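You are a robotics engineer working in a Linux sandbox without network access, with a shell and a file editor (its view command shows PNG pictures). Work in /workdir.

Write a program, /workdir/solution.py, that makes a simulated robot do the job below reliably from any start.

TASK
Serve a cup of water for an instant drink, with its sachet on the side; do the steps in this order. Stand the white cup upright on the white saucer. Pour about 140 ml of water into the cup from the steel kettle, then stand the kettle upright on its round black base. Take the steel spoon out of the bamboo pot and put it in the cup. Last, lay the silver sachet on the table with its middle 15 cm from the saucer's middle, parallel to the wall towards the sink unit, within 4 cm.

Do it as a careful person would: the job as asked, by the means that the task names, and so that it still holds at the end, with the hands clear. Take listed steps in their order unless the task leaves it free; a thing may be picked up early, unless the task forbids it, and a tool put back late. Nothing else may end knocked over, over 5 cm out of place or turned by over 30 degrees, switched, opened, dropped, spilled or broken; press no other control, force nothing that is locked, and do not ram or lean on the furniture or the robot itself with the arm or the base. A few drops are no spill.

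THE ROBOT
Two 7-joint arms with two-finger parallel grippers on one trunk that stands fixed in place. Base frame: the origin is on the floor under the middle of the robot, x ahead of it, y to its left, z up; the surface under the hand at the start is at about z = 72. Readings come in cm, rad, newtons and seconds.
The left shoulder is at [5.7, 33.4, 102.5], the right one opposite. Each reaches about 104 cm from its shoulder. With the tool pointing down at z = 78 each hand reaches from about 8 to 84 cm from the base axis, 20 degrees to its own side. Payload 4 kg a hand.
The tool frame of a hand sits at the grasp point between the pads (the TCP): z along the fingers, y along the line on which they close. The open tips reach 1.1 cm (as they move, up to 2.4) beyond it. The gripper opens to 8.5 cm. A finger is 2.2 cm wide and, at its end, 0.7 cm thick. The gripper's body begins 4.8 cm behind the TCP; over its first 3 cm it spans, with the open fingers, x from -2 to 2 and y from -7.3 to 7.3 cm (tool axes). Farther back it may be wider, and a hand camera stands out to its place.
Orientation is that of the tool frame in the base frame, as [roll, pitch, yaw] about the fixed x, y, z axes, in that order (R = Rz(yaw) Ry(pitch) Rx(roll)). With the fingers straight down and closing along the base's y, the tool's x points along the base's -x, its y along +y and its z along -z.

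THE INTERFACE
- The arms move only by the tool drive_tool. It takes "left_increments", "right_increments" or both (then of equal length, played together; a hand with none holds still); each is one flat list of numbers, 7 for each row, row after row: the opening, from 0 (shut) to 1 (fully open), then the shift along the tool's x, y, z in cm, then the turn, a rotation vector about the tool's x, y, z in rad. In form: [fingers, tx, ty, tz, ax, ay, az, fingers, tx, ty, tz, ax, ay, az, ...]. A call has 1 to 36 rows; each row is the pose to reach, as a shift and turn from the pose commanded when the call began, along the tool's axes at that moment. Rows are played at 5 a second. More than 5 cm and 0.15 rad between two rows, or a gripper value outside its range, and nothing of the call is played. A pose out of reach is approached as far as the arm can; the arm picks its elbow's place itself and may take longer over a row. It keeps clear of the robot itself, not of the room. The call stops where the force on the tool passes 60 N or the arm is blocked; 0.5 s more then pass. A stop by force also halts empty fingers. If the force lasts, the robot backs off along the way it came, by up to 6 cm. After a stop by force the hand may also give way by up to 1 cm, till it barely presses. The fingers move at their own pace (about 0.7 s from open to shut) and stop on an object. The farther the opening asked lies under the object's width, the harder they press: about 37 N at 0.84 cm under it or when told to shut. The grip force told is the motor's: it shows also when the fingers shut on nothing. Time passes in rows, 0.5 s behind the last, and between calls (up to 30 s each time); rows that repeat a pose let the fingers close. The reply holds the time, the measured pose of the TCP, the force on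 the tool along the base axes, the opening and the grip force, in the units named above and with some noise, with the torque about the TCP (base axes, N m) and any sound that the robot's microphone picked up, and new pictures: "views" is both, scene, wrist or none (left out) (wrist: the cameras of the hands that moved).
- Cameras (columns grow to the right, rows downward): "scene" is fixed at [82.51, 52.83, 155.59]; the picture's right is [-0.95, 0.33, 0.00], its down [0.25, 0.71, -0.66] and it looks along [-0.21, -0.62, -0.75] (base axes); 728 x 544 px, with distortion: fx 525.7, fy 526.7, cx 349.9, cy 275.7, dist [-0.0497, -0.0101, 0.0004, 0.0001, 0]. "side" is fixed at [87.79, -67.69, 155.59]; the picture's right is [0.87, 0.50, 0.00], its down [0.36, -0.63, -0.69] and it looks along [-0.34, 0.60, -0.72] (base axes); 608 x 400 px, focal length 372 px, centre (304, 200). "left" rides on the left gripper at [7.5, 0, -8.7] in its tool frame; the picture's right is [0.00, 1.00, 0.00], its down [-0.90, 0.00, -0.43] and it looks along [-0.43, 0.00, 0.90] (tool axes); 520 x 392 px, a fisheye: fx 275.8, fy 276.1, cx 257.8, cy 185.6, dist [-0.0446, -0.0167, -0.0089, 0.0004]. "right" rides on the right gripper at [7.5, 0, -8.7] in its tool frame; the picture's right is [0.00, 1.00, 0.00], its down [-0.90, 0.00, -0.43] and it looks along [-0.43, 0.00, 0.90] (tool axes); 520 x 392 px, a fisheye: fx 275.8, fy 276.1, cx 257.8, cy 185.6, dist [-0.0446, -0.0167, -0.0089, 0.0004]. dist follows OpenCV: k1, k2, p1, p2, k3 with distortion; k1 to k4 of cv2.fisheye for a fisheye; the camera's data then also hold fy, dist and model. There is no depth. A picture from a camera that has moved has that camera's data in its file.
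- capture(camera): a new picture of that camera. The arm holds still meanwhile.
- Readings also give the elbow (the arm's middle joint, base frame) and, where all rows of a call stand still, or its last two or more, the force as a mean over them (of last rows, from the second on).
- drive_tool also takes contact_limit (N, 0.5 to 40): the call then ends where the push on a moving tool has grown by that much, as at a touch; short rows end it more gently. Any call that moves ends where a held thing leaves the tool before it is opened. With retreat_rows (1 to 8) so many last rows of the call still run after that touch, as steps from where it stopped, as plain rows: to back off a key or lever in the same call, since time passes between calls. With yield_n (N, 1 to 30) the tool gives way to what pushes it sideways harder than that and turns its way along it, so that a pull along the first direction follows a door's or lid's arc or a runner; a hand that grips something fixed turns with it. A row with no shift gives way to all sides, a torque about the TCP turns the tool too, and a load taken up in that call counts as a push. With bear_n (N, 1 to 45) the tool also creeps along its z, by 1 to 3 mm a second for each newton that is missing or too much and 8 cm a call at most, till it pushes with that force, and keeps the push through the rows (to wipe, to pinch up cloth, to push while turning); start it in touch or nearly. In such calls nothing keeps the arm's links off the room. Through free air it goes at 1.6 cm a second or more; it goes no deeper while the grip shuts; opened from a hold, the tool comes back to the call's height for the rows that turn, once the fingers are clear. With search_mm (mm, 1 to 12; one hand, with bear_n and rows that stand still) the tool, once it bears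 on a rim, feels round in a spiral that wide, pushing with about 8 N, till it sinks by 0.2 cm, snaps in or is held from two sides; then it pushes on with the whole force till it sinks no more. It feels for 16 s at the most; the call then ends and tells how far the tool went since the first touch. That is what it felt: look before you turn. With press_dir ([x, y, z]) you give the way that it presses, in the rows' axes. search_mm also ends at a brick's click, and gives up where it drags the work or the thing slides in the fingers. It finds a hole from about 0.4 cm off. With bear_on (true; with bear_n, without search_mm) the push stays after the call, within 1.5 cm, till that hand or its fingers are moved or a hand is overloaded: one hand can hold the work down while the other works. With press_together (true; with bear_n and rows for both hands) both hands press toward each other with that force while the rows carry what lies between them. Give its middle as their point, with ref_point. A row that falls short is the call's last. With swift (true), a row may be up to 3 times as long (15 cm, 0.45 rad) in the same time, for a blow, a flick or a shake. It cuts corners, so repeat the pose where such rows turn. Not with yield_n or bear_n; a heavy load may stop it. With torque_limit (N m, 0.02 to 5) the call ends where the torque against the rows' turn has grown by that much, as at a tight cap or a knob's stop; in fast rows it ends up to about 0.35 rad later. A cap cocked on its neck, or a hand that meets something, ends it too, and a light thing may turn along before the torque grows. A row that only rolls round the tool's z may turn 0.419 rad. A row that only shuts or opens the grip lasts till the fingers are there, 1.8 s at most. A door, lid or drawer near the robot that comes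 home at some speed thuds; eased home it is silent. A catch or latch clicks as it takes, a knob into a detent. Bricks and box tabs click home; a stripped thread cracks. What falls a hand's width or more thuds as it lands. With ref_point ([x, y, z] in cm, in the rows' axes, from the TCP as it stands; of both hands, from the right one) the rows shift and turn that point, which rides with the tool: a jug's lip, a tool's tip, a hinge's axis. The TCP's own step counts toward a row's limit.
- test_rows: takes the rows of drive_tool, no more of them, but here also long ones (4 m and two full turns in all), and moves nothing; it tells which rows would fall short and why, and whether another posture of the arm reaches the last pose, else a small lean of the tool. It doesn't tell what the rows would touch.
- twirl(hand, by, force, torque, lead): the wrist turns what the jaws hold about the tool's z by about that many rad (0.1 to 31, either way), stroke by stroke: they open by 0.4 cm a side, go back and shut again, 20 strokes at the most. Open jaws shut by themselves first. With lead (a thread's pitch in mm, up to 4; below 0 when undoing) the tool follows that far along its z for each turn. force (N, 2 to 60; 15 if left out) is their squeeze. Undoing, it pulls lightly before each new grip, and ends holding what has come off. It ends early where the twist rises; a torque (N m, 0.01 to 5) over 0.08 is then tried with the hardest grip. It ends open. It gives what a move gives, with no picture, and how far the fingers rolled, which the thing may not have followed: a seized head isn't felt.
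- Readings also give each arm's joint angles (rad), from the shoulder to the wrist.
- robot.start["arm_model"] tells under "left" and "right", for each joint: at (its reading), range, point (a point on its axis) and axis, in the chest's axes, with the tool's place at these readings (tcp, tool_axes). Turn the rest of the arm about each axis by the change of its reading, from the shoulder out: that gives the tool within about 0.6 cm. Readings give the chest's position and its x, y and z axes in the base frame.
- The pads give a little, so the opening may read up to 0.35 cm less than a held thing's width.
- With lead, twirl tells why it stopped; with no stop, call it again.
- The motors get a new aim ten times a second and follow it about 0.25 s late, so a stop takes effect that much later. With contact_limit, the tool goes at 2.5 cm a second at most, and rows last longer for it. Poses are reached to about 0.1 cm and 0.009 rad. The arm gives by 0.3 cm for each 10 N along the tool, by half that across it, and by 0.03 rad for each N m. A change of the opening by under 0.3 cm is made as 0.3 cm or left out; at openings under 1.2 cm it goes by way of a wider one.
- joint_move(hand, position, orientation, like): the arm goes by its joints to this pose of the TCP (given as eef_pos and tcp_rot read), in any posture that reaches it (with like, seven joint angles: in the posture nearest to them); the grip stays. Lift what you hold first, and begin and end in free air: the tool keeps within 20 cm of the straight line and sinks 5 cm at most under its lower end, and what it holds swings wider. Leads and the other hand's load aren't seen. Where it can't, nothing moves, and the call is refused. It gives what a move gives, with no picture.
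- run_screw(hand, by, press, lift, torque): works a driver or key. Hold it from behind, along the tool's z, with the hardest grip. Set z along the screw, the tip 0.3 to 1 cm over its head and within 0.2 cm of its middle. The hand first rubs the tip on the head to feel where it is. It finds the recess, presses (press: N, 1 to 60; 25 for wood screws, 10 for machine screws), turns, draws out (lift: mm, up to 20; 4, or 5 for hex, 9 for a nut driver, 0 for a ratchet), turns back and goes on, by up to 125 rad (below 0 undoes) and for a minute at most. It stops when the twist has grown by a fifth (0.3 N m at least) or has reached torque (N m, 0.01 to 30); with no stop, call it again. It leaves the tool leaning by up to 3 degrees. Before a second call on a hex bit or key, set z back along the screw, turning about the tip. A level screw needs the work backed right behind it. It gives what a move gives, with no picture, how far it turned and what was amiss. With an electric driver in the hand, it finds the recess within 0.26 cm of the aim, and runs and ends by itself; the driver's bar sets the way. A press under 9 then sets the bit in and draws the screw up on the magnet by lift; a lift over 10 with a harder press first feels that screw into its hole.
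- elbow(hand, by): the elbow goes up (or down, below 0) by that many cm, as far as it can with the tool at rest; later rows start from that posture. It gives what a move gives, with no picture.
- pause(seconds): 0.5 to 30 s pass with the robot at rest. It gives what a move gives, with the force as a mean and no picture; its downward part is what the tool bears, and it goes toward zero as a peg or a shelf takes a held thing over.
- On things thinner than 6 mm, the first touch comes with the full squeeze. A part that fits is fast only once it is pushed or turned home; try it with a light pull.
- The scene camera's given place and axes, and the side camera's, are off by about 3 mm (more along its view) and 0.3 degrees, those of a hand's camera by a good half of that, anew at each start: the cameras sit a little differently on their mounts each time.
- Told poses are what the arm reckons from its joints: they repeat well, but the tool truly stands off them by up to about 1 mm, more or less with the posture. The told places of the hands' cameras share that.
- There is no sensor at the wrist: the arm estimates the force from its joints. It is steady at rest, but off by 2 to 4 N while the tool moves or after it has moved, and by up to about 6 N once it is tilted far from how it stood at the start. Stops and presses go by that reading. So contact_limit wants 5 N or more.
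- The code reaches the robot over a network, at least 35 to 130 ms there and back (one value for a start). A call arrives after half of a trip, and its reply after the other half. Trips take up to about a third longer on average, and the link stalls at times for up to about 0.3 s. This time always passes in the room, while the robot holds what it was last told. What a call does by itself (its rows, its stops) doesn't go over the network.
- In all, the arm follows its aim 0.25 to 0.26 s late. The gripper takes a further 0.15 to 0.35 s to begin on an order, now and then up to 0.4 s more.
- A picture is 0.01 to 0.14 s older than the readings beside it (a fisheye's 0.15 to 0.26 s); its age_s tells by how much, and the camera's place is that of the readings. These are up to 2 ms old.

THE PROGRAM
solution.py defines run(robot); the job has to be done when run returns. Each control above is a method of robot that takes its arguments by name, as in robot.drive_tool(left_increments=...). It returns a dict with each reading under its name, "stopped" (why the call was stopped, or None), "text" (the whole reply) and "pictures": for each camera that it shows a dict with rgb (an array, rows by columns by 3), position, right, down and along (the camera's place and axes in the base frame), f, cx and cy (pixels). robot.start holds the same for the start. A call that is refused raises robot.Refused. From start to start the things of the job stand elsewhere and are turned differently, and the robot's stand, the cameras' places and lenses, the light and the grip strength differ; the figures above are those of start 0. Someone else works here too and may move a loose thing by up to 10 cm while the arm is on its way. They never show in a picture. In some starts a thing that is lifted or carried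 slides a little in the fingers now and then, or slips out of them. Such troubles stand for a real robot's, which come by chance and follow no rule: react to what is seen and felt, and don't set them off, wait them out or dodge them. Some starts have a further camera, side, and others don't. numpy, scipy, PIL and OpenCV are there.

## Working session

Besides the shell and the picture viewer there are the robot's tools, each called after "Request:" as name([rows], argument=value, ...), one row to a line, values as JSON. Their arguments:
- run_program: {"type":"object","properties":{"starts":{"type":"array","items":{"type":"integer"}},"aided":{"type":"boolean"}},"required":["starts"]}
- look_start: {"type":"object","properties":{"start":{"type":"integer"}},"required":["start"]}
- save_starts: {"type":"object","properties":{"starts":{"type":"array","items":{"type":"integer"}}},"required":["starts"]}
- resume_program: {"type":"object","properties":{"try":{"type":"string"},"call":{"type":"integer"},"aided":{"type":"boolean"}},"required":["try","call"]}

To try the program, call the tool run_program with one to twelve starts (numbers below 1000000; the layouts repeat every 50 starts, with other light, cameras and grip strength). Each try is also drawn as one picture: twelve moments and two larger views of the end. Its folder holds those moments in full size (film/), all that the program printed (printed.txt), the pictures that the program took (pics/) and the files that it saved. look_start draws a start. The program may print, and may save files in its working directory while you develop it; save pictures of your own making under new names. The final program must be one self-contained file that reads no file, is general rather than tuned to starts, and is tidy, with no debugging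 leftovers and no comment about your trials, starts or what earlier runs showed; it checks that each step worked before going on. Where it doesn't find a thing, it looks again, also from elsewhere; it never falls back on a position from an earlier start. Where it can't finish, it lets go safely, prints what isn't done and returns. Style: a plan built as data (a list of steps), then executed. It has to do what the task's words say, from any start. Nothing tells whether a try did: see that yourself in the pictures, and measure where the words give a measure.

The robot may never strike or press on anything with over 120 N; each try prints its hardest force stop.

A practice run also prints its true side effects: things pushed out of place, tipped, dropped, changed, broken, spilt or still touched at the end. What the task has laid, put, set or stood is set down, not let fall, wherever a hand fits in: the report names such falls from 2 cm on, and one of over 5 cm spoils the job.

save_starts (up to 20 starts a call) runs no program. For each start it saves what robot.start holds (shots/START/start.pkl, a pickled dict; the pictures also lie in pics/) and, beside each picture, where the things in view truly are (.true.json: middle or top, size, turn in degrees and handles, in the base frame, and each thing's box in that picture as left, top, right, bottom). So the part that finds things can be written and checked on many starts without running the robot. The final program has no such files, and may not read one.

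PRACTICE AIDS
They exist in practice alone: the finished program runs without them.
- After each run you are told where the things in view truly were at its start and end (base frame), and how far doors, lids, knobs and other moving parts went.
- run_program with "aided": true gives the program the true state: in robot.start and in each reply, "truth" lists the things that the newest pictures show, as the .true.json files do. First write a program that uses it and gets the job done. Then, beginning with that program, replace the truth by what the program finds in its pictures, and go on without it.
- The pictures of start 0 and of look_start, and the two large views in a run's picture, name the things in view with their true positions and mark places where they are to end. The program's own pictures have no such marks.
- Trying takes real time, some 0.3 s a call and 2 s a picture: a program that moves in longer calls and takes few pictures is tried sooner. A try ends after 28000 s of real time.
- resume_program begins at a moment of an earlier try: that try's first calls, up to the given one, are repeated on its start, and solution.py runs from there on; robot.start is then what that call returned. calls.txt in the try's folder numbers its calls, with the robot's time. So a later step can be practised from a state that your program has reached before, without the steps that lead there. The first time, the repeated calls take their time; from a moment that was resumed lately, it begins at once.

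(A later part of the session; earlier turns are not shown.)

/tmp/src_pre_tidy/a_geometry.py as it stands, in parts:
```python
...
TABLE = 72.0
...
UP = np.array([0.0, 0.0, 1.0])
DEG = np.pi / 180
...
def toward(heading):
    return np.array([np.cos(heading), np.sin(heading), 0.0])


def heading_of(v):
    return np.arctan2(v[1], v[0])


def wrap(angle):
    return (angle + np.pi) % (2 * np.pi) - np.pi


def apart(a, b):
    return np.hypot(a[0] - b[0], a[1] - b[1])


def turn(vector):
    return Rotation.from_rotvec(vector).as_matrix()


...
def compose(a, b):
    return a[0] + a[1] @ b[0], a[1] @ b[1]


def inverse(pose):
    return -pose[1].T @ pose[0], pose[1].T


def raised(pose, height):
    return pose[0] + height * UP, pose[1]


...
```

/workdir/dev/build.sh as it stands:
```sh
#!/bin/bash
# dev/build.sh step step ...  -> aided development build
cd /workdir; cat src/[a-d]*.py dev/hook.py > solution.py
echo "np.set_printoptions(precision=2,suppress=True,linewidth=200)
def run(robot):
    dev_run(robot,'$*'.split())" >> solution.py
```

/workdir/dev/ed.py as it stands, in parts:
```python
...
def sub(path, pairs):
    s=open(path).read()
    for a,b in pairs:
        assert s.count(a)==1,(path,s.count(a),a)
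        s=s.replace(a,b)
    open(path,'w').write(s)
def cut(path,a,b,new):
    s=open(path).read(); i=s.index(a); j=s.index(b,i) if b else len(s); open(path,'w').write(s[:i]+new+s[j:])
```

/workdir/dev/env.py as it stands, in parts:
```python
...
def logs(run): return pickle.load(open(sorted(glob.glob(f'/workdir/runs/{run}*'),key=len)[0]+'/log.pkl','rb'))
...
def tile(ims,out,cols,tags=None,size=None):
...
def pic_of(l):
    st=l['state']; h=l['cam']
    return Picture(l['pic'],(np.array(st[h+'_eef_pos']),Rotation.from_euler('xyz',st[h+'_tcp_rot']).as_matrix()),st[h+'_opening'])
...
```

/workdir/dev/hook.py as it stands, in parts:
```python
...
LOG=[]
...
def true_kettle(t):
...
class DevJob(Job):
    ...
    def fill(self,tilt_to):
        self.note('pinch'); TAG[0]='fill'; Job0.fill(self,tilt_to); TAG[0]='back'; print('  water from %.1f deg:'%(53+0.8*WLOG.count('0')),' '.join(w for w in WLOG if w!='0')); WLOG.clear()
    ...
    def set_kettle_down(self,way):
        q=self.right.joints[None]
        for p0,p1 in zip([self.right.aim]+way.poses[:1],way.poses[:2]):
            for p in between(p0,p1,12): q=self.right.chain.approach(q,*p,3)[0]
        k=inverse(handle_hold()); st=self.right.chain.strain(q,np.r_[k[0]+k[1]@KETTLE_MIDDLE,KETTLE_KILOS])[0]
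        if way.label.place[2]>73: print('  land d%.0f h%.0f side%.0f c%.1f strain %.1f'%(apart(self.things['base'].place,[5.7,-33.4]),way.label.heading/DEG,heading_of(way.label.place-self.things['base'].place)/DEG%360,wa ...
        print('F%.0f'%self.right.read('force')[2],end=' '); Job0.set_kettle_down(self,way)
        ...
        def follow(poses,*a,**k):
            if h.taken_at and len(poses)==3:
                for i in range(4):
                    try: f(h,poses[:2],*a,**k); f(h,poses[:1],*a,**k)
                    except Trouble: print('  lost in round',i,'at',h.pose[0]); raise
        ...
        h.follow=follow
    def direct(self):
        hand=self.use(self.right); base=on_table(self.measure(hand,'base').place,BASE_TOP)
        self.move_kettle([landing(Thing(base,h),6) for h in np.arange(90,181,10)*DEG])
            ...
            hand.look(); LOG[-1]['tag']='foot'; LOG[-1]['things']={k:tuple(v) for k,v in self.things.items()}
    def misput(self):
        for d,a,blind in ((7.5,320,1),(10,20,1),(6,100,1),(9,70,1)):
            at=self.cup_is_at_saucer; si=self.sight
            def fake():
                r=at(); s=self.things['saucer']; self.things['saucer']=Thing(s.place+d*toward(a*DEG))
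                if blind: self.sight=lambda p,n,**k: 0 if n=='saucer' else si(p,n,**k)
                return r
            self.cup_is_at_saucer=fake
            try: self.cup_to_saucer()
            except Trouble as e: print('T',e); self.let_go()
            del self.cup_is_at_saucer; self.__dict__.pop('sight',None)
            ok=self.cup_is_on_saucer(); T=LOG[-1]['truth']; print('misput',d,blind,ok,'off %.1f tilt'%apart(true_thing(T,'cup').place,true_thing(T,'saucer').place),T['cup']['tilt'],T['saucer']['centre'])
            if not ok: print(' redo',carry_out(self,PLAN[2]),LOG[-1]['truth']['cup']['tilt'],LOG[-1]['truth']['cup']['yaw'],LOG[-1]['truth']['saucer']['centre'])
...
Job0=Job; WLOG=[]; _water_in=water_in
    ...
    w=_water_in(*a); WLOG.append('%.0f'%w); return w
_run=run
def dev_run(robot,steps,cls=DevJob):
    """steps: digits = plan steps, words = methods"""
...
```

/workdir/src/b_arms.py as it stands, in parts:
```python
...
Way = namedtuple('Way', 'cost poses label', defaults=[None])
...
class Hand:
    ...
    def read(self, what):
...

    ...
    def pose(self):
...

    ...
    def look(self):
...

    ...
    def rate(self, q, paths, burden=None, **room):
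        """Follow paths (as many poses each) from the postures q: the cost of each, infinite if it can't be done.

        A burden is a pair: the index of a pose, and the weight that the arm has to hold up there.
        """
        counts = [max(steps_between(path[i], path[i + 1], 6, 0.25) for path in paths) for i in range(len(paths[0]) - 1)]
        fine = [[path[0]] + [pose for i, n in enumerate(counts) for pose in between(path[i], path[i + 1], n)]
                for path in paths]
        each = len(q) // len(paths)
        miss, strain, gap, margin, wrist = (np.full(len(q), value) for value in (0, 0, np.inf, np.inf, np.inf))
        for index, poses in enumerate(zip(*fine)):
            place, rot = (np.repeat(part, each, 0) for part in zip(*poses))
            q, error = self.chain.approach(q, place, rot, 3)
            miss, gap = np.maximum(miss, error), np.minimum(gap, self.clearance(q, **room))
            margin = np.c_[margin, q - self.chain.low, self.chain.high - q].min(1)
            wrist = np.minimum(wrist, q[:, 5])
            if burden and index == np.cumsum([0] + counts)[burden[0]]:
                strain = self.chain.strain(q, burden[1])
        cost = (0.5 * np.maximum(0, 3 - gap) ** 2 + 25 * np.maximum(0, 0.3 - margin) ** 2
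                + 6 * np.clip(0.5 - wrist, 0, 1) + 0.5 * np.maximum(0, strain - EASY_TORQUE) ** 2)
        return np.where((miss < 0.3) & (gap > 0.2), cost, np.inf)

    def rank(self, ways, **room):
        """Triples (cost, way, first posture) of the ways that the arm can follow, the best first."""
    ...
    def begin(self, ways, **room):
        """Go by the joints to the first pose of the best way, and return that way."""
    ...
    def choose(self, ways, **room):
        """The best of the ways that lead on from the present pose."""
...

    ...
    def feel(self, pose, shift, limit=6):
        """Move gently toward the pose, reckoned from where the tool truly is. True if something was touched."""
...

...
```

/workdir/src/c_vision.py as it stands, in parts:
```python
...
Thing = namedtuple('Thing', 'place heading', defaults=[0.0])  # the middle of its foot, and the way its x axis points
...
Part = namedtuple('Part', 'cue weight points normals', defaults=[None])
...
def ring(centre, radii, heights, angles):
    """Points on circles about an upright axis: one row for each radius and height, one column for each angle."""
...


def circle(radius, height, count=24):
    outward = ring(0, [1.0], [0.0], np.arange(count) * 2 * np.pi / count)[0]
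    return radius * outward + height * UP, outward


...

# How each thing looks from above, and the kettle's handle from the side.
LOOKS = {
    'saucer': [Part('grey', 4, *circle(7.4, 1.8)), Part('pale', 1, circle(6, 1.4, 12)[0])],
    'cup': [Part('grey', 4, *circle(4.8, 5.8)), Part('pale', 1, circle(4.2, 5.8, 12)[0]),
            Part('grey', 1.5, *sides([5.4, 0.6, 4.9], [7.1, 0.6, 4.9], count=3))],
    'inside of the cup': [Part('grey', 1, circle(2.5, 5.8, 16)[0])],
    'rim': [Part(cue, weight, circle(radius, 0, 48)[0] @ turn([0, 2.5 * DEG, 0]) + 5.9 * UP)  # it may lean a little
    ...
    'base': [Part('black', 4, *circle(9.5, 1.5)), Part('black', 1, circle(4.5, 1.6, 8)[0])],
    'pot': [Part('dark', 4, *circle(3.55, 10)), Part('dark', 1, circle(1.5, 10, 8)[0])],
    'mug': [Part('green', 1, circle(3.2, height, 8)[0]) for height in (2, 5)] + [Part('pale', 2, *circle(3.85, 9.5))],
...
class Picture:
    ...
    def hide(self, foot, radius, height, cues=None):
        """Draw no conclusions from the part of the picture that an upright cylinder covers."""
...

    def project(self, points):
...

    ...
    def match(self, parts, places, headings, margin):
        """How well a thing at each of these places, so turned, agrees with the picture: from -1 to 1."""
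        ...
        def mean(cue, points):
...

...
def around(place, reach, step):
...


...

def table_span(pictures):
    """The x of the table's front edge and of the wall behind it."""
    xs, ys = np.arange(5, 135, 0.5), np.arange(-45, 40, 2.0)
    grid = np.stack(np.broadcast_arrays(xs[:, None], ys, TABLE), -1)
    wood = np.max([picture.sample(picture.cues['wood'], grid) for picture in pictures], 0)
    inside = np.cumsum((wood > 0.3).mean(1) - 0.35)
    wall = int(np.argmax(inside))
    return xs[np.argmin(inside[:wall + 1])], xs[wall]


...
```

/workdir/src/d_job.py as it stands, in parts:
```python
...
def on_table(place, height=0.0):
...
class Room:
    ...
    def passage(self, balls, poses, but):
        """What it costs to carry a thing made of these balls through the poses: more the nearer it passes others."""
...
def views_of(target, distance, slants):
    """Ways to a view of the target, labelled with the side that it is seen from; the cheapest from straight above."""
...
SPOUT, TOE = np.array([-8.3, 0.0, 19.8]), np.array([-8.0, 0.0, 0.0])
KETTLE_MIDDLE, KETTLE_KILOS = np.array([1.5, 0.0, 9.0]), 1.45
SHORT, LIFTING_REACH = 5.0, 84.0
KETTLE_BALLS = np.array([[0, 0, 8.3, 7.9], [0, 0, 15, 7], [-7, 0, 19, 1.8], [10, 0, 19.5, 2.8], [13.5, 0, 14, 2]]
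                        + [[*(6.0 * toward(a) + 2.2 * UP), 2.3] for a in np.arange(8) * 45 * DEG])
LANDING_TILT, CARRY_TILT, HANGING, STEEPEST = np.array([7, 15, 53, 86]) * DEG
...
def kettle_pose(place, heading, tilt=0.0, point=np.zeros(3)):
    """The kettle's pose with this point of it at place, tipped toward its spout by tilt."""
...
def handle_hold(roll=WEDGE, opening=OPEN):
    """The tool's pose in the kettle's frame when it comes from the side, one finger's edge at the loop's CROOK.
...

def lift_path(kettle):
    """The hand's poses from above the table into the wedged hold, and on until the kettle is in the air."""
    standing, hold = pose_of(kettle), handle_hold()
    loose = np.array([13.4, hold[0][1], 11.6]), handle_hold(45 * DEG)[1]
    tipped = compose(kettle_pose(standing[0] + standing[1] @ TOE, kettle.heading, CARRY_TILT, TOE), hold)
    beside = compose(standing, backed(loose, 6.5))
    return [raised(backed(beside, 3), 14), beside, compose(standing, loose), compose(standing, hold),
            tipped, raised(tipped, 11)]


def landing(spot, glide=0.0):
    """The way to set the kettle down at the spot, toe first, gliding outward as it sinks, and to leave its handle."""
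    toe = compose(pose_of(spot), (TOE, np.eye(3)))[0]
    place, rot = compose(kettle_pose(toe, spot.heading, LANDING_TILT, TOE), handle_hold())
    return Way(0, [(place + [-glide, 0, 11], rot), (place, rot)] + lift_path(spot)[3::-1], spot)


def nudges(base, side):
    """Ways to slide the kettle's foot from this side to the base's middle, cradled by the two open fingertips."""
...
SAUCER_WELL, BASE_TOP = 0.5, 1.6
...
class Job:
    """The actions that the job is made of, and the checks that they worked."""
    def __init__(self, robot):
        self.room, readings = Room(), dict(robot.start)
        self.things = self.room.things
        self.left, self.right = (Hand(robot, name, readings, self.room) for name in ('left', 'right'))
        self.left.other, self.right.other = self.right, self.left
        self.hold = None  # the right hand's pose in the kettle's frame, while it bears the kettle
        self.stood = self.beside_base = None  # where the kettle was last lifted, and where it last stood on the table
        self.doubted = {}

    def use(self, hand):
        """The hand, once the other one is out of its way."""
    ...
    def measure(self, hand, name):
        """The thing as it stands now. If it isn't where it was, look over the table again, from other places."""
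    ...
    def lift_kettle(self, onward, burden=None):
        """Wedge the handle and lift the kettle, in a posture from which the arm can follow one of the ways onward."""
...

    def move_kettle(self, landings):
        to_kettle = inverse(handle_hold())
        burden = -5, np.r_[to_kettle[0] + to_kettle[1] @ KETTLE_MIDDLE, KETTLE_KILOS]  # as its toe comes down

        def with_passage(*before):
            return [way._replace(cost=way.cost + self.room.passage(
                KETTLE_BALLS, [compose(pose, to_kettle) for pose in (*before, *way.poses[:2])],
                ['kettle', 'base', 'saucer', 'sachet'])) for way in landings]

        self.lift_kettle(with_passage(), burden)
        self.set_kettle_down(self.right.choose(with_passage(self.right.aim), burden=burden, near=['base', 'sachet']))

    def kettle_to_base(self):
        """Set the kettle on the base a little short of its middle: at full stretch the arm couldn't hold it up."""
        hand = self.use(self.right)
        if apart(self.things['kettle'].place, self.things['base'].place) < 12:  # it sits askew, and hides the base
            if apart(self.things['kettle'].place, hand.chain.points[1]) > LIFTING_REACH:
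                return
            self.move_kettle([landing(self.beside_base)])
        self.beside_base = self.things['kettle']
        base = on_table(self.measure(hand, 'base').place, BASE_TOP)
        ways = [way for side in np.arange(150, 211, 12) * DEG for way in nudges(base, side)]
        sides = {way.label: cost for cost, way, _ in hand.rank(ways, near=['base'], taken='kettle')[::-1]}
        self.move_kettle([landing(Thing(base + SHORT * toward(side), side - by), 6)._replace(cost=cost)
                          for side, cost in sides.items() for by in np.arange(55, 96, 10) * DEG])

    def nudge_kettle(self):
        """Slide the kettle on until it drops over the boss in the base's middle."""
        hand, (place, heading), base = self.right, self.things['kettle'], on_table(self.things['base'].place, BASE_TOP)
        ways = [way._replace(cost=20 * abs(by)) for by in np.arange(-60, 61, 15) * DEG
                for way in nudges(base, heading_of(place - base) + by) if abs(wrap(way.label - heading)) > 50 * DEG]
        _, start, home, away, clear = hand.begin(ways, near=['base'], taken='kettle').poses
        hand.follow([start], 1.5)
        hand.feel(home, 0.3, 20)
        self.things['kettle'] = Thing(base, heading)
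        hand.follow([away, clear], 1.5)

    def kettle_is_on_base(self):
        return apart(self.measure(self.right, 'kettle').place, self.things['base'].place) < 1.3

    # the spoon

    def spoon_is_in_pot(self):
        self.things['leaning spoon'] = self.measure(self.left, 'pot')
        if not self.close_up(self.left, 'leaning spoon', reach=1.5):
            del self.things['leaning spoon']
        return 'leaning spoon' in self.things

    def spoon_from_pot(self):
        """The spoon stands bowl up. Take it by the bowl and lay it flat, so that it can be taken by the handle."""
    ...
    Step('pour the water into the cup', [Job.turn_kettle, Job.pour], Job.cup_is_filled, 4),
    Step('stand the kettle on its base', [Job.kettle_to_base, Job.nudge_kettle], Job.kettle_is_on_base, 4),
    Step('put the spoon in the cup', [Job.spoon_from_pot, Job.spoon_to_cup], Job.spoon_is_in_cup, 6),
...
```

View /tmp/v.png

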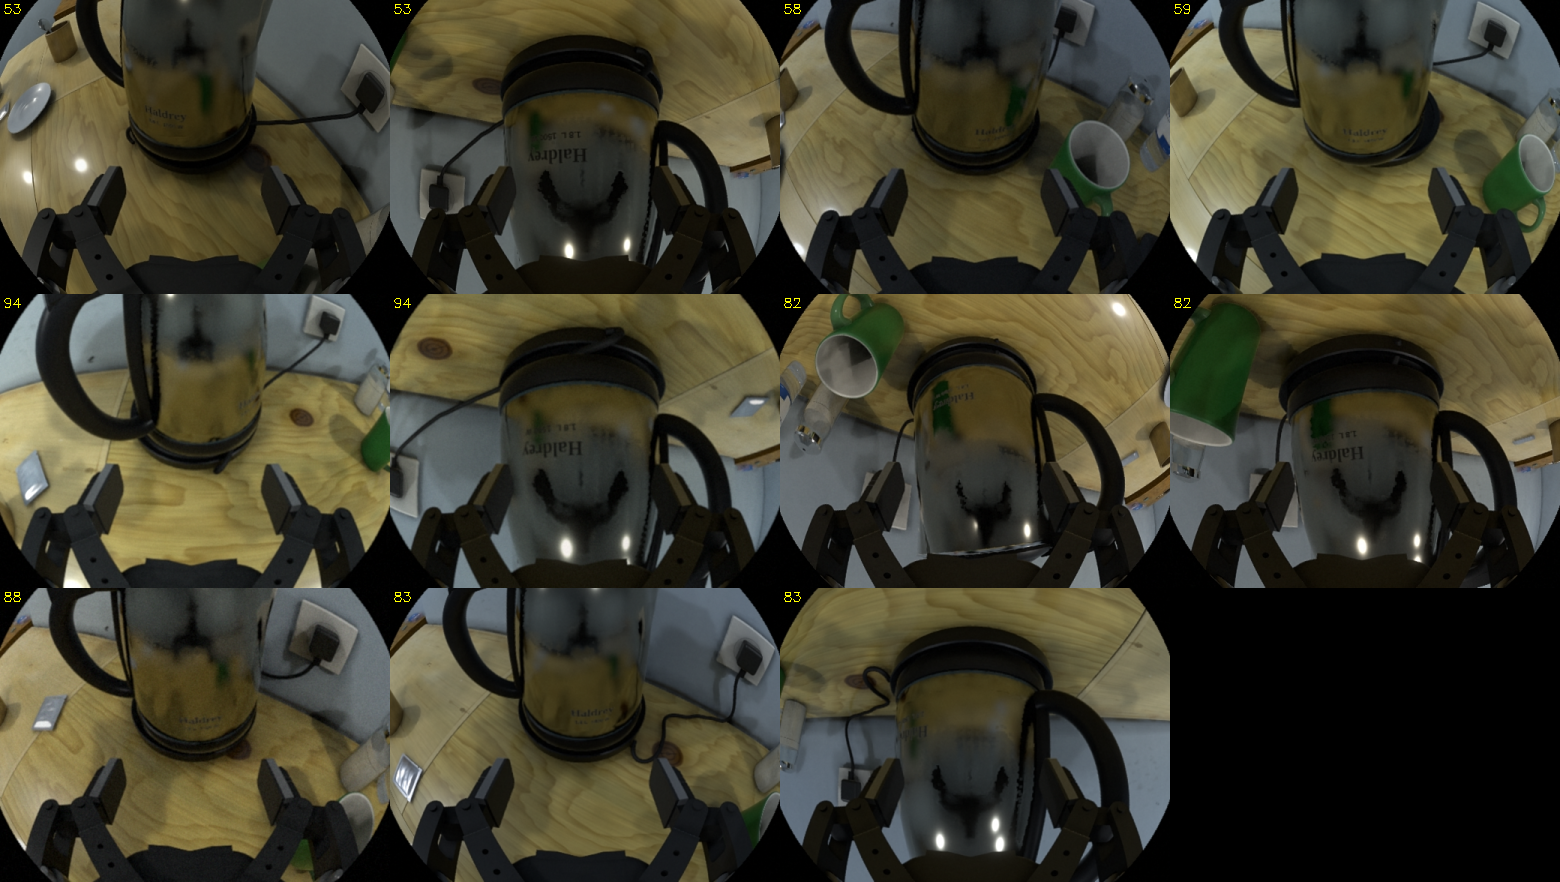

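```bash
cd /workdir && export OMP_NUM_THREADS=1 && cat > /tmp/t2.py <<'E'
exec(open('/workdir/dev/env.py').read())
def arc(r,z,half,count=24):
    o=ring(0,[1.0],[0.0],np.linspace(-half,half,count))[0]; return r*o+z*UP,o
L=logs('041_start83'); F=[l for l in L if l['tag']=='foot']; P=[pic_of(l) for l in F]
b=np.array(F[0]['truth']['kettle base']['centre']); b[2]=72
ims=[]
for p in P:
    u=p.project(b[None]+2*UP)[0].astype(int)
    for c in ('rgb','dark','black'):
        im=p.rgb*2 if c=='rgb' else (p.cues[c]+1)*127
        im=np.dstack([im]*3) if im.ndim==2 else im.copy()
        ims.append(im[max(0,u[1]-90):max(0,u[1]-90)+180,u[0]-130:u[0]+130])
tile(ims,'/tmp/v.png',3,None,(520,360))
for cue in ('dark','black'):
  for name,rs,zs in (('foot',np.arange(7.4,8.7,0.1),np.arange(3.2,5.2,0.1)),('base',np.arange(9,10,0.1),np.arange(-0.3,1.2,0.1))):
    R=[]
    for r in rs:
        for z in zs:
            pts,o=arc(r,z,1.15 if name=='foot' else 1.3); part=[Part(cue,1,pts,o*0+UP if name=='foot' else o)]
            R.append((np.mean([p.match(part,b[None],np.array([heading_of(p.eye-b)]),0.25)[0] for p in P]),r,z))
    print(cue,name,np.array(sorted(R)[::-1][:5]).round(2).tolist())
E
python3 /tmp/t2.py
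```

```text
dark foot [[0.43, 7.8, 4.0], [0.42, 7.7, 3.8], [0.41, 7.7, 3.9], [0.41, 7.8, 3.9], [0.4, 7.9, 4.2]]
dark base [[0.75, 9.4, 0.2], [0.74, 9.5, 0.4], [0.73, 9.4, 0.1], [0.73, 9.5, 0.3], [0.73, 9.4, 0.3]]
black foot [[0.62, 8.0, 4.0], [0.6, 8.1, 4.2], [0.58, 8.1, 4.1], [0.58, 8.0, 3.9], [0.53, 8.0, 4.1]]
black base [[0.6, 9.3, 1.1], [0.6, 9.2, 1.1], [0.59, 9.3, 1.0], [0.58, 9.2, 1.0], [0.57, 9.3, 0.9]]
```

View /tmp/v.png

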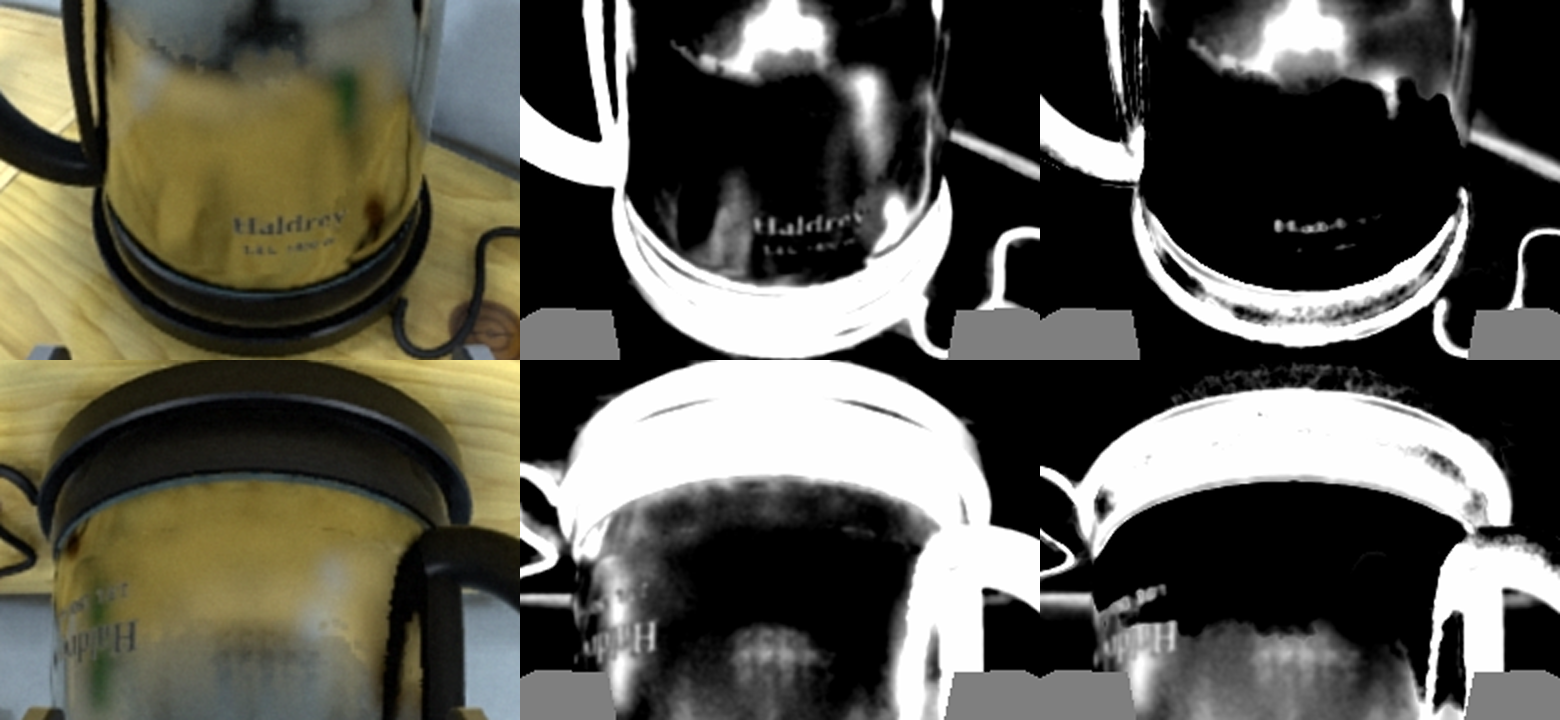

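```bash
cd /workdir && export OMP_NUM_THREADS=1 && cat > /tmp/t4.py <<'E'
exec(open('/workdir/dev/env.py').read())
def arc(r,z,half,count=24):
    o=ring(0,[1.0],[0.0],np.linspace(-half,half,count))[0]; return r*o+z*UP,o
def fit(p,parts,b):
    pl=around(b,6,0.15); sc=p.match(parts,pl,np.full(len(pl),heading_of(p.eye-b)),0.3); best=sc>=sc.max()-0.01
    return pl[best].mean(0),sc.max()
pts,o=arc(8.0,4.0,1.15)
FOOT=[Part('black',1,pts,0*o+UP)]; BASE=[Part('dark',1,*arc(9.4,0.2,1.3))]
ims=[];tags=[]
for s in (53,58,59,94,82,88,83):
    L=logs(f'041_start{s}')
    for l in L:
        if l['tag']=='foot':
            p=pic_of(l); k=true_kettle(l['truth']); b=on_table(l['truth']['kettle base']['centre']); b0=on_table(l['things']['base'][0])
            r=toward(heading_of(p.eye-b)); t=np.cross(UP,r); M=np.array([r,t])
            f,fs=fit(p,FOOT,b0); e,es=fit(p,BASE,b0)
            print(s,'z%.0f'%p.eye[2],'true k-b',M@(k[0]-b),'dz %.1f tilt %.1f'%(k[0][2]-73.6,np.arccos(k[1][2,2])/DEG),'seen',M@(f-e),'%.2f %.2f'%(fs,es),'base err',M@(e-b),'foot err',M@(f-k[0]))
            im=np.clip(p.rgb*1.8,0,255).astype(np.uint8).copy()
            for parts,pl,c in ((FOOT,f,(255,0,0)),(BASE,e,(0,255,255))):
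                for u in p.project(pl+parts[0].points@turn(heading_of(p.eye-b0)*UP).T): cv2.circle(im,tuple(u.astype(int)),1,c,-1)
            u=p.project(b[None]+2*UP)[0].astype(int); y=max(0,u[1]-90); ims.append(im[y:y+180,u[0]-130:u[0]+130]); tags.append(s)
tile(ims,'/tmp/v.png',4,tags,(390,270))
E
python3 /tmp/t4.py
```

```text
53 z96 true k-b [ 0.98 -0.35] dz 1.0 tilt 3.5 seen [-0.64 -1.15] 0.62 0.42 base err [-0.05  0.49] foot err [-1.66 -0.31]
53 z85 true k-b [1.01 0.2 ] dz 1.0 tilt 3.5 seen [ 2.18 -0.1 ] 0.86 0.80 base err [ 0.09 -0.16] foot err [ 1.25 -0.46]
58 z96 true k-b [ 0.33 -0.12] dz 0.8 tilt 5.0 seen [ 0.04 -0.37] 0.75 0.70 base err [0.06 0.46] foot err [-0.22  0.21]
59 z96 true k-b [ 2.04 -1.93] dz 0.8 tilt 4.0 seen [ 1.71 -2.12] 0.65 0.54 base err [ 0.02 -0.22] foot err [-0.31 -0.41]
94 z96 true k-b [0.51 0.89] dz 1.0 tilt 2.7 seen [-0.23  0.3 ] 0.53 0.69 base err [-0.07 -0.1 ] foot err [-0.81 -0.69]
94 z85 true k-b [0.89 0.51] dz 1.0 tilt 2.7 seen [-1.41 -0.49] 0.72 0.88 base err [0.5  0.12] foot err [-1.79 -0.89]
82 z96 true k-b [0.12 0.04] dz 1.0 tilt 5.6 seen [-0.79 -0.76] 0.62 0.68 base err [0.18 0.27] foot err [-0.73 -0.52]
82 z85 true k-b [0.12 0.04] dz 1.0 tilt 5.6 seen [-1.78 -1.31] 0.64 0.66 base err [-0.14  0.02] foot err [-2.04 -1.33]
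88 z96 true k-b [0.8  0.61] dz 0.9 tilt 5.3 seen [0.52 0.31] 0.63 0.78 base err [-0.05 -0.02] foot err [-0.32 -0.32]
83 z96 true k-b [0.25 0.24] dz 0.0 tilt 0.0 seen [0. 0.] 0.84 0.88 base err [-0.01  0.  ] foot err [-0.26 -0.24]
83 z85 true k-b [0.1  0.34] dz 0.0 tilt 0.0 seen [-0.07  0.11] 0.81 0.89 base err [-0.01  0.34] foot err [-0.18  0.11]
```

View /tmp/v.png

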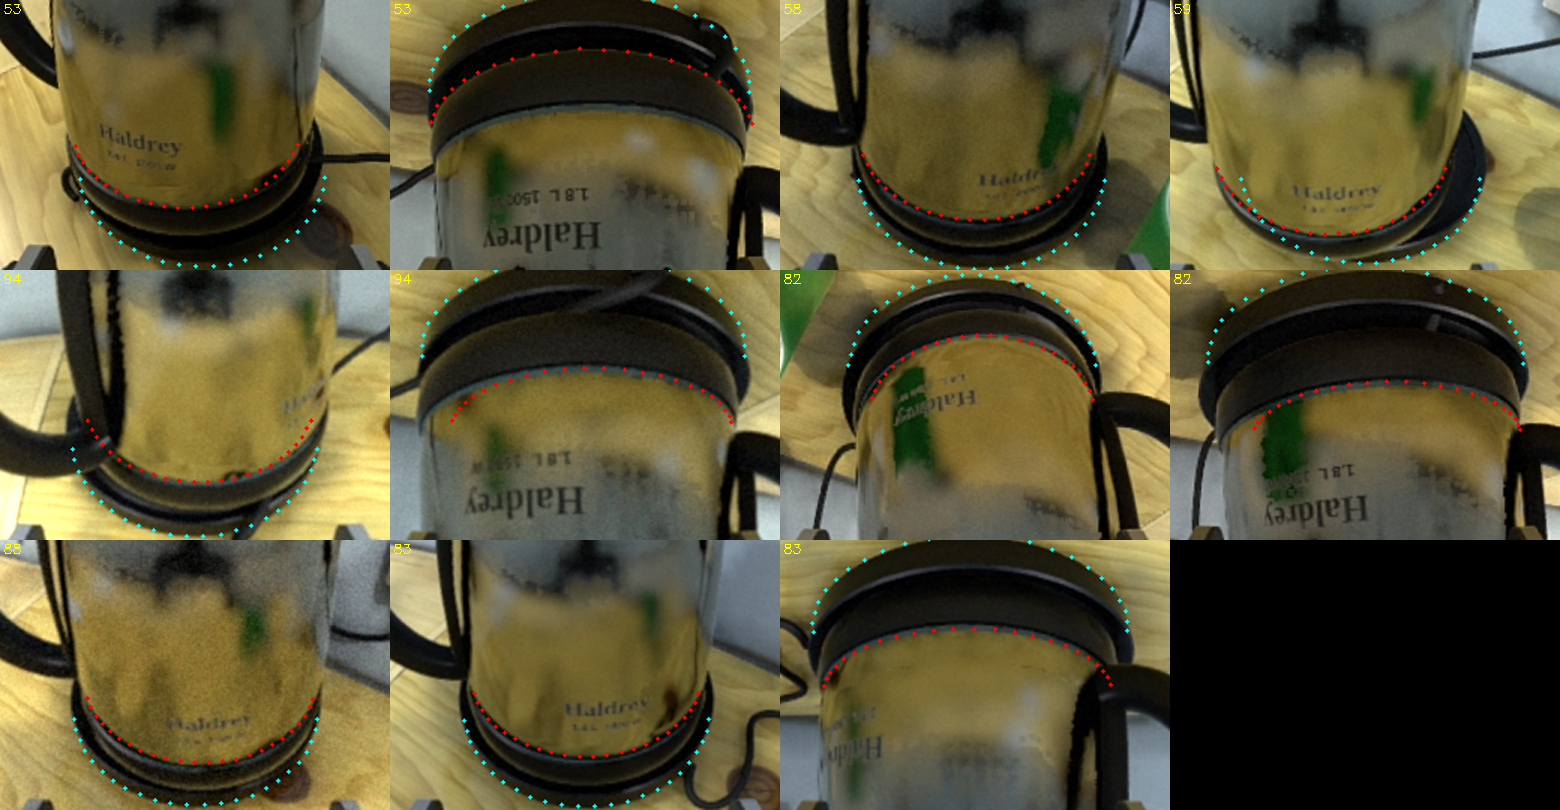

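```bash
cd /workdir && cat dev/ed.py && cat dev/mock.py && rm -rf /tmp/src_before_direct && cp -r src /tmp/src_before_direct
```

```text
import re
def sub(path, pairs):
    s=open(path).read()
    for a,b in pairs:
        assert s.count(a)==1,(path,s.count(a),a)
        s=s.replace(a,b)
    open(path,'w').write(s)
def cut(path,a,b,new):
    s=open(path).read(); i=s.index(a); j=s.index(b,i) if b else len(s); open(path,'w').write(s[:i]+new+s[j:])
"""kinematic offline test: python3 dev/mock.py 'range(50)' step step ..."""
import sys,glob,json,pickle,time
src=''.join(open(f).read() for f in sorted(glob.glob('/workdir/src/[a-d]*.py')))+open('/workdir/dev/hook.py').read()
exec(compile(src,'all','exec'))
np.set_printoptions(precision=2,suppress=True,linewidth=200)
class Mock:
    class Refused(Exception): pass
    def __init__(s,i):
        s.start=pickle.load(open(f'/workdir/shots/{i}/start.pkl','rb')); T={}
        for f in glob.glob(f'/workdir/shots/{i}/pics/*.true.json'):
            for t in json.load(open(f))['things']: T[t['name']]=t
        s.start['truth']=list(T.values()); s.t=0; s.ch={}; s.q={}; s.cmd={}; s.g={}; s.jm=0
        for h in ('left','right'):
            c=s.ch[h]=Chain(s.start,h); c.low,c.high=np.array(s.start['arm_model'][h]['range']).T; s.q[h]=np.array(s.start[h+'_joint angles']); s.cmd[h]=s.fk(h); s.g[h]=8.5
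    def fk(s,h): return tuple(a[0] for a in s.ch[h].forward(s.q[h][None])[:2])
    def rep(s):
        r={'stopped':None,'clock':s.t}
        for h in ('left','right'):
            p,R=s.fk(h); r.update({h+'_force':[0,0,-20.0*(p[2]>92)],h+'_gripper_force':0,h+'_eef_pos':p,h+'_tcp_rot':Rotation.from_matrix(R).as_euler('xyz'),h+'_joint angles':s.q[h],h+'_opening':s.g[h]})
        return r
    def drive_tool(s,**kw):
        for h in ('left','right'):
            if h+'_increments' in kw:
                rows=np.reshape(kw[h+'_increments'],(-1,7)); assert len(rows)<=36; last=s.cmd[h]
                for r in rows:
                    pose=compose(s.cmd[h],(r[1:4],turn(r[4:]))); assert steps_between(last,pose,5,0.15)==1; last=pose
                    s.q[h]=s.ch[h].approach(s.q[h][None],*pose,4)[0][0]; s.g[h]=max(0.7,r[0]*8.5)
                s.cmd[h]=last; s.t+=0.5+0.2*len(rows)
        return s.rep()
    def joint_move(s,hand,position,orientation,like):
        d=0.7+np.abs(s.q[hand]-like).max()/0.35; s.t+=d; s.jm+=d; s.q[hand]=np.array(like); s.cmd[hand]=s.fk(hand); return s.rep()
    def pause(s,seconds): s.t+=seconds; return s.rep()
class NoPic:
    def hide(*a): pass
Hand.look=lambda s:NoPic()
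Hand.squeeze=lambda s,o,*a:s.grip(o)
class MockJob(DevJob):
    def survey(self):
        T=truth(self.left.robot.start); t=T['pale worktable top']; t=np.array(t.get('top',t.get('centre')))
        self.overview([46.0,22.0,122.0])
        for n in ('cup','saucer','kettle','base','sachet','leaning spoon'): self.things[n]=true_sight(T,n)
        self.things['pot']=Thing(t+[2.3,29,0]); self.things['mug']=Thing(t+[16.95,-37.05,0]); self.things['leaning spoon']=Thing(t+[2.3,29,0],142*DEG)
        self.room.wall=max(t[0]+36.75,self.things['base'].place[0]+9.5); self.room.edge=t[0]-36.75
        self.measure(self.right,'kettle'); self.room.floor=TABLE; self.measure(self.left,'pot')
    def sight(self,p,name,*a,**k):
        if name=='leaning spoon': self.things[name]=Thing(self.things['pot'].place,142*DEG); return np.inf if 'spoon' in self.things else 0
        return 0
    def confirm(self,*a,**k): pass
    def cup_is_filled(self): return Job.cup_is_filled(self)
    def kettle_is_on_base(self): return Job.kettle_is_on_base(self)
    def fill(self,t): t(72*DEG)
    def skip(self):
        t=self.things; t['cup']=Thing(on_table(t['saucer'].place,SAUCER_WELL),t['cup'].heading); t['kettle']=Thing(on_table(t['base'].place,BASE_TOP),170*DEG)
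    def drag_sachet(self,h,p): print('drag'+h.name[0],end=' '); Job.drag_sachet(self,h,p)
    def lay_sachet(self,h,p): print('lay'+h.name[0]+'%.0f'%(np.arccos(min(1,-p[1][1][2,2]))/DEG),end=' '); Job.lay_sachet(self,h,p)
    def move_sachet(self,places):
        try: Job.move_sachet(self,places)
        except Trouble:
            t=self.things['sachet']; print(t.place.round(),round(t.heading/DEG),np.round(places[0]))
            for w,r in ((self.ways_to_lay(t,places),dict(taken='sachet')),(self.ways_to_drag(t,places[0]),dict(taken='sachet',opening=2.5))):
                for h in (self.right,self.left): diag(self.use(h),w,**r)
            raise
    def find_rim(self,p): return True
cnt=[0]
def water_in(*a):
    return 140
DevJob.verbose=False
_b,_c=Hand.begin,Hand.choose
def lab(w):
    if isinstance(w.label,float): print('%.0f'%(w.label/DEG),end=' ')
    return w
def diag(s,ways,**room):
    n=len(ways); ways=[w for w in ways if np.isfinite(w.cost)]; print('  DIAG',s.name,'ways',n,'finite',len(ways),end=' ')
    if not ways: return
    print('ranked',len(s.rank(ways,**room)),end=' ')
    c=s.clearance; s.clearance=lambda q,**k:np.full(len(q),5.0); r=s.rank(ways,**room); s.clearance=c
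    print('reachable',len(r),end=' ')
    best=None
    if 0:
        for k in range(len(ways[0].poses)):
            s.clearance=lambda q,**k:np.full(len(q),5.0); print(len(s.rank([Way(0,[w.poses[k],w.poses[k]]) for w in ways],**room)),ways[0].poses[k][0].round(),end=' '); s.clearance=c
    for _,w,q in r[:60]:
        g=[]; q=q[None]
        for a,b in zip(w.poses[:1]+w.poses,w.poses):
            m=9
            for p in between(a,b,4): q=s.chain.approach(q,*p,5)[0]; m=min(m,c(q,**room)[0])
            g.append(m)
        if best is None or min(g)>min(best): best=g
    print(np.array(best))
def _begin(s,ways,**k):
    try: return lab(_b(s,ways,**k))
    except Trouble: diag(s,ways,**k); raise
Hand.begin=_begin; Hand.choose=lambda s,*a,**k:lab(_c(s,*a,**k))
if __name__=='__main__':
    bad=[]
    for i in eval(sys.argv[1]):
        cnt[0]=0; m=Mock(i); t=time.time(); print(i,end=': ')
        job,ok=dev_run(m,sys.argv[2:],MockJob); print('sim %.0f (jm %.0f) cpu %.0f'%(m.t,m.jm,time.time()-t),'kettle %.0f'%(job.things['kettle'].heading/DEG) if 'kettle' in job.things else '',flush=True)
        if not ok: bad.append(i)
    print('bad',bad)
```

```bash
cd /workdir && cat > /tmp/e.py <<'E'
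import sys; sys.path.insert(0,'/workdir/dev')
from ed import *
V='/workdir/src/c_vision.py'; J='/workdir/src/d_job.py'; A='/workdir/src/b_arms.py'
sub(V,[('''def circle(radius, height, count=24):
    outward = ring(0, [1.0], [0.0], np.arange(count) * 2 * np.pi / count)[0]
''','''def circle(radius, height, count=24, span=2 * np.pi):
    outward = ring(0, [1.0], [0.0], (np.arange(count) - count // 2) * span / count)[0]
'''),
("# How each thing looks from above, and the kettle's handle from the side.","# How each thing looks from above, and some parts from the side."),
("""    'pot': [Part('dark', 4,""","""    'edge of the base': [Part('dark', 1, *circle(9.4, 0.2, 25, 2.7))],
    'foot on the base': [Part('black', 1, circle(8.0, 4.0, 25, 2.4)[0], UP)],
    'pot': [Part('dark', 4,"""),
('''def table_span(pictures):''','''def near_side(picture, look, place):
    """The middle of a round thing near this place, from the arc that it turns to the camera; None if there is none."""
    places = around(place, 6, 0.15)
    scores = picture.match(LOOKS[look], places, np.full(len(places), heading_of(picture.eye - place)), 0.3)
    return places[scores > scores.max() - 0.01].mean(0) if scores.max() > 0.3 else None


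def table_span(pictures):''')])
sub(A,[("A burden is a pair: the index of a pose, and the weight that the arm has to hold up there.","A burden is a pair: the indices of some poses, and the weight that the arm has to hold up there."),
('''            if burden and index == np.cumsum([0] + counts)[burden[0]]:
                strain = self.chain.strain(q, burden[1])''','''            if burden and index in np.cumsum([0] + counts)[burden[0]]:
                strain = np.maximum(strain, self.chain.strain(q, burden[1]))''')])
sub(J,[("SHORT, LIFTING_REACH = 5.0, 84.0\n","LIFTING_REACH, LANDING_REACH = 92.5, 95.3  # from the shoulder; farther out the arm sags under the kettle\nSHORT = 5.0\n"),
('''def lift_path(kettle):''','''def aloft(pose, kettle):
    """The pose high over this one. From the base by the wall the way leads inward too, which spares the shoulder."""
    return pose[0] + [-6 * (kettle.place[2] > TABLE + 1), 0, 11], pose[1]


def lift_path(kettle):'''),
("            tipped, raised(tipped, 11)]","            tipped, aloft(tipped, kettle)]"),
('''def landing(spot, glide=0.0):
    """The way to set the kettle down at the spot, toe first, gliding outward as it sinks, and to leave its handle."""
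''','''def landing(spot, cost=0.0):
    """The way to set the kettle down at the spot, toe first, and to leave its handle."""
'''),
('''    place, rot = compose(kettle_pose(toe, spot.heading, LANDING_TILT, TOE), handle_hold())
    return Way(0, [(place + [-glide, 0, 11], rot), (place, rot)] + lift_path(spot)[3::-1], spot)''',
'''    tipped = compose(kettle_pose(toe, spot.heading, LANDING_TILT, TOE), handle_hold())
    return Way(cost, [aloft(tipped, spot), tipped] + lift_path(spot)[3::-1], spot)'''),
("        self.doubted = {}\n","        self.doubted, self.tries_at_base = {}, 0\n"),
("[Job.kettle_to_base, Job.nudge_kettle]","[Job.kettle_to_base, Job.settle_kettle]"),
])
cut(J,"    def move_kettle(self, landings):","    # the spoon\n",'''    def move_kettle(self, landings):
        to_kettle = inverse(handle_hold())
        weight = np.r_[to_kettle[0] + to_kettle[1] @ KETTLE_MIDDLE, KETTLE_KILOS]
        leaving, touching = 4, -5  # the poses in which its toe leaves the ground and touches it

        def with_passage(*before):
            return [way._replace(cost=way.cost + self.room.passage(
                KETTLE_BALLS, [compose(pose, to_kettle) for pose in (*before, *way.poses[:2])],
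                ['kettle', 'base', 'saucer', 'sachet'])) for way in landings]

        self.lift_kettle(with_passage(), ([leaving, touching], weight))
        self.set_kettle_down(self.right.choose(with_passage(self.right.aim), burden=([touching], weight),
                                               near=['base', 'sachet']))

    def nudge_kettle(self):
        """Slide the kettle on until it drops over the boss in the base's middle."""
        hand, (place, heading), base = self.right, self.things['kettle'], on_table(self.things['base'].place, BASE_TOP)
        ways = [way._replace(cost=20 * abs(by)) for by in np.arange(-60, 61, 15) * DEG
                for way in nudges(base, heading_of(place - base) + by) if abs(wrap(way.label - heading)) > 50 * DEG]
        _, start, home, away, clear = hand.begin(ways, near=['base'], taken='kettle').poses
        hand.follow([start], 1.5)
        hand.feel(home, 0.3, 20)
        self.things['kettle'] = Thing(base, heading)
        hand.follow([away, clear], 1.5)

    def kettle_to_base(self):
        """Set the kettle on the base. Where that is too far out, set it down a little short and slide it on."""
        hand, shoulder = self.use(self.right), self.right.chain.points[1]
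        self.tries_at_base += 1
        if apart(self.things['kettle'].place, self.things['base'].place) < 12:  # it sits askew, and hides the base
            if apart(self.things['kettle'].place, shoulder) > LIFTING_REACH:
                return self.nudge_kettle()
            self.move_kettle([landing(self.beside_base)])
        self.beside_base = self.things['kettle']
        base = on_table(self.measure(hand, 'base').place, BASE_TOP)
        if apart(base, shoulder) < LANDING_REACH:
            return self.move_kettle([landing(Thing(base, heading)) for heading in np.arange(90, 181, 10) * DEG])
        ways = [way for side in np.arange(150, 211, 12) * DEG for way in nudges(base, side)]
        sides = {way.label: cost for cost, way, _ in hand.rank(ways, near=['base'], taken='kettle')[::-1]}
        self.move_kettle([landing(Thing(base + SHORT * toward(side), side - by), cost)
                          for side, cost in sides.items() for by in np.arange(55, 96, 10) * DEG])
        self.nudge_kettle()

    def settle_kettle(self):
        """A kettle that leans may be perched on the boss: then a small push from that side seats it."""
        if self.kettle_is_on_base() and apart(self.things['kettle'].place, self.things['base'].place) > 1.3:
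            self.nudge_kettle()

    def kettle_is_on_base(self):
        """Compare its foot with the base's edge. It can't sit quite true where the cord lies over or under the base."""
        hand, base = self.right, self.things['base'].place
        top, heading = self.measure(hand, 'kettle')
        if apart(top, base) > 9:
            return False
        hand.begin([view._replace(cost=3 * np.cos(view.label) + 2 * np.cos(view.label - heading))
                    for view in views_of(base + 2 * UP, 30, [0.75])])
        picture = hand.look()
        self.room.hide(picture, [name for name in self.things if name not in ('kettle', 'base')])
        foot, base = (near_side(picture, look, base) for look in ('foot on the base', 'edge of the base'))
        if foot is None or base is None:
            return False
        self.things['base'] = Thing(base)
        return apart(foot, base) < (1.8 if self.tries_at_base < 2 else 3)

''')
H='/workdir/dev/hook.py'
cut(H,"    def kettle_is_on_base(self):","    def fill(self",'''    def kettle_is_on_base(self):
        NS.clear(); r=Job0.kettle_is_on_base(self); T=LOG[-1]['truth']; k=true_kettle(T); b=T.get('kettle base')
        LOG[-1]['tag']='foot'; LOG[-1]['things']={k:tuple(v) for k,v in self.things.items()}
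        print('  on base',r,'top %.1f'%apart(self.things['kettle'].place,self.things['base'].place),'foot',len(NS)==2 and NS[0] is not None and NS[1] is not None and (NS[0]-NS[1])[:2].round(1),k and b and 'true %s tilt %.1f base %s'%((k[0]-on_table(b['centre'],BASE_TOP)).round(1),np.arccos(k[1][2,2])/DEG,b['centre'][:2])); return r
    def nudge_kettle(self):
        print('nudge',end=' '); Job0.nudge_kettle(self)
''')
cut(H,"    def direct(self):","    def misput(self","")
sub(H,[("_run=run\n","NS=[]; _near_side=near_side\ndef near_side(*a):\n    NS.append(_near_side(*a)); return NS[-1]\n_run=run\n")])
sub('/workdir/dev/mock.py',[("cnt=[0]\n","cnt=[0]\ndef near_side(p,look,place): return place\n"),("    def hide(*a): pass\n","    def hide(*a): pass\n    eye=np.zeros(3)\n")])
E
python3 /tmp/e.py && python3 dev/lint.py; export OMP_NUM_THREADS=1; python3 dev/mock.py '[9,21,16,38,0,8]' $(cat dev/steps) 2>&1 | tail -20
```

```text
once: ['run']
1392 lines
9: 120 330 300 300 270 150 300 60 -136 180 210 100 F-20 120 180 330   land d93 h130 side0 c0.0 strain 37.3 F-20 210 210 210 210 330 330 270 330 8 180 30 layl11 90 sim 348 (jm 70) cpu 9 kettle 130
21: 120 120 150 dragl 60 90 120 300 60 38 90 210 100 F-20 90 180 150   land d93 h140 side0 c0.0 strain 38.2 F-20 210 180 180 180 300 300 270 300 389 30 60 layr22 300 sim 379 (jm 83) cpu 14 kettle 140
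16: 150 120 30 layr36 240 270 60 270 270 -155 180 200 110 F-20 90 210 240   land d97 h143 side198 c0.9 strain 36.7 F-20 nudge -162 210 180 180 180 300 300 300 150 367 180 0 layl22 270 sim 409 (jm 80) cpu 12 kettle 143
38: 300 300 240 240 240 270 240 270 42 300 210 100 F-20 90 180 180   land d96 h133 side198 c0.9 strain 35.9 F-20 nudge -162 180 180 180 210 300 300 270 120 68 60 210 layr36 300 sim 376 (jm 84) cpu 8 kettle 133
0: 120 330 210 210 240 90 90 240 -76 180 210 100 F-20 90 210 270   land d90 h140 side0 c0.0 strain 36.1 F-20 210 210 150 210 150 330 270 330 369 30 210 layr22 120 sim 363 (jm 85) cpu 9 kettle 140
8: 270 300 0 180 150 330 300 240 170 270 200 90 F-20 90 210 60   land d88 h140 side0 c0.0 strain 34.0 F-20 180 210 180 210 300 300 180 30 321 150 150 dragl 0 0 layl11 90 sim 368 (jm 63) cpu 12 kettle 140
bad []
```

```bash
cd /workdir && dev/build.sh 0 1 2 turn_kettle 4 withdraw
```

```text
(no output)
```

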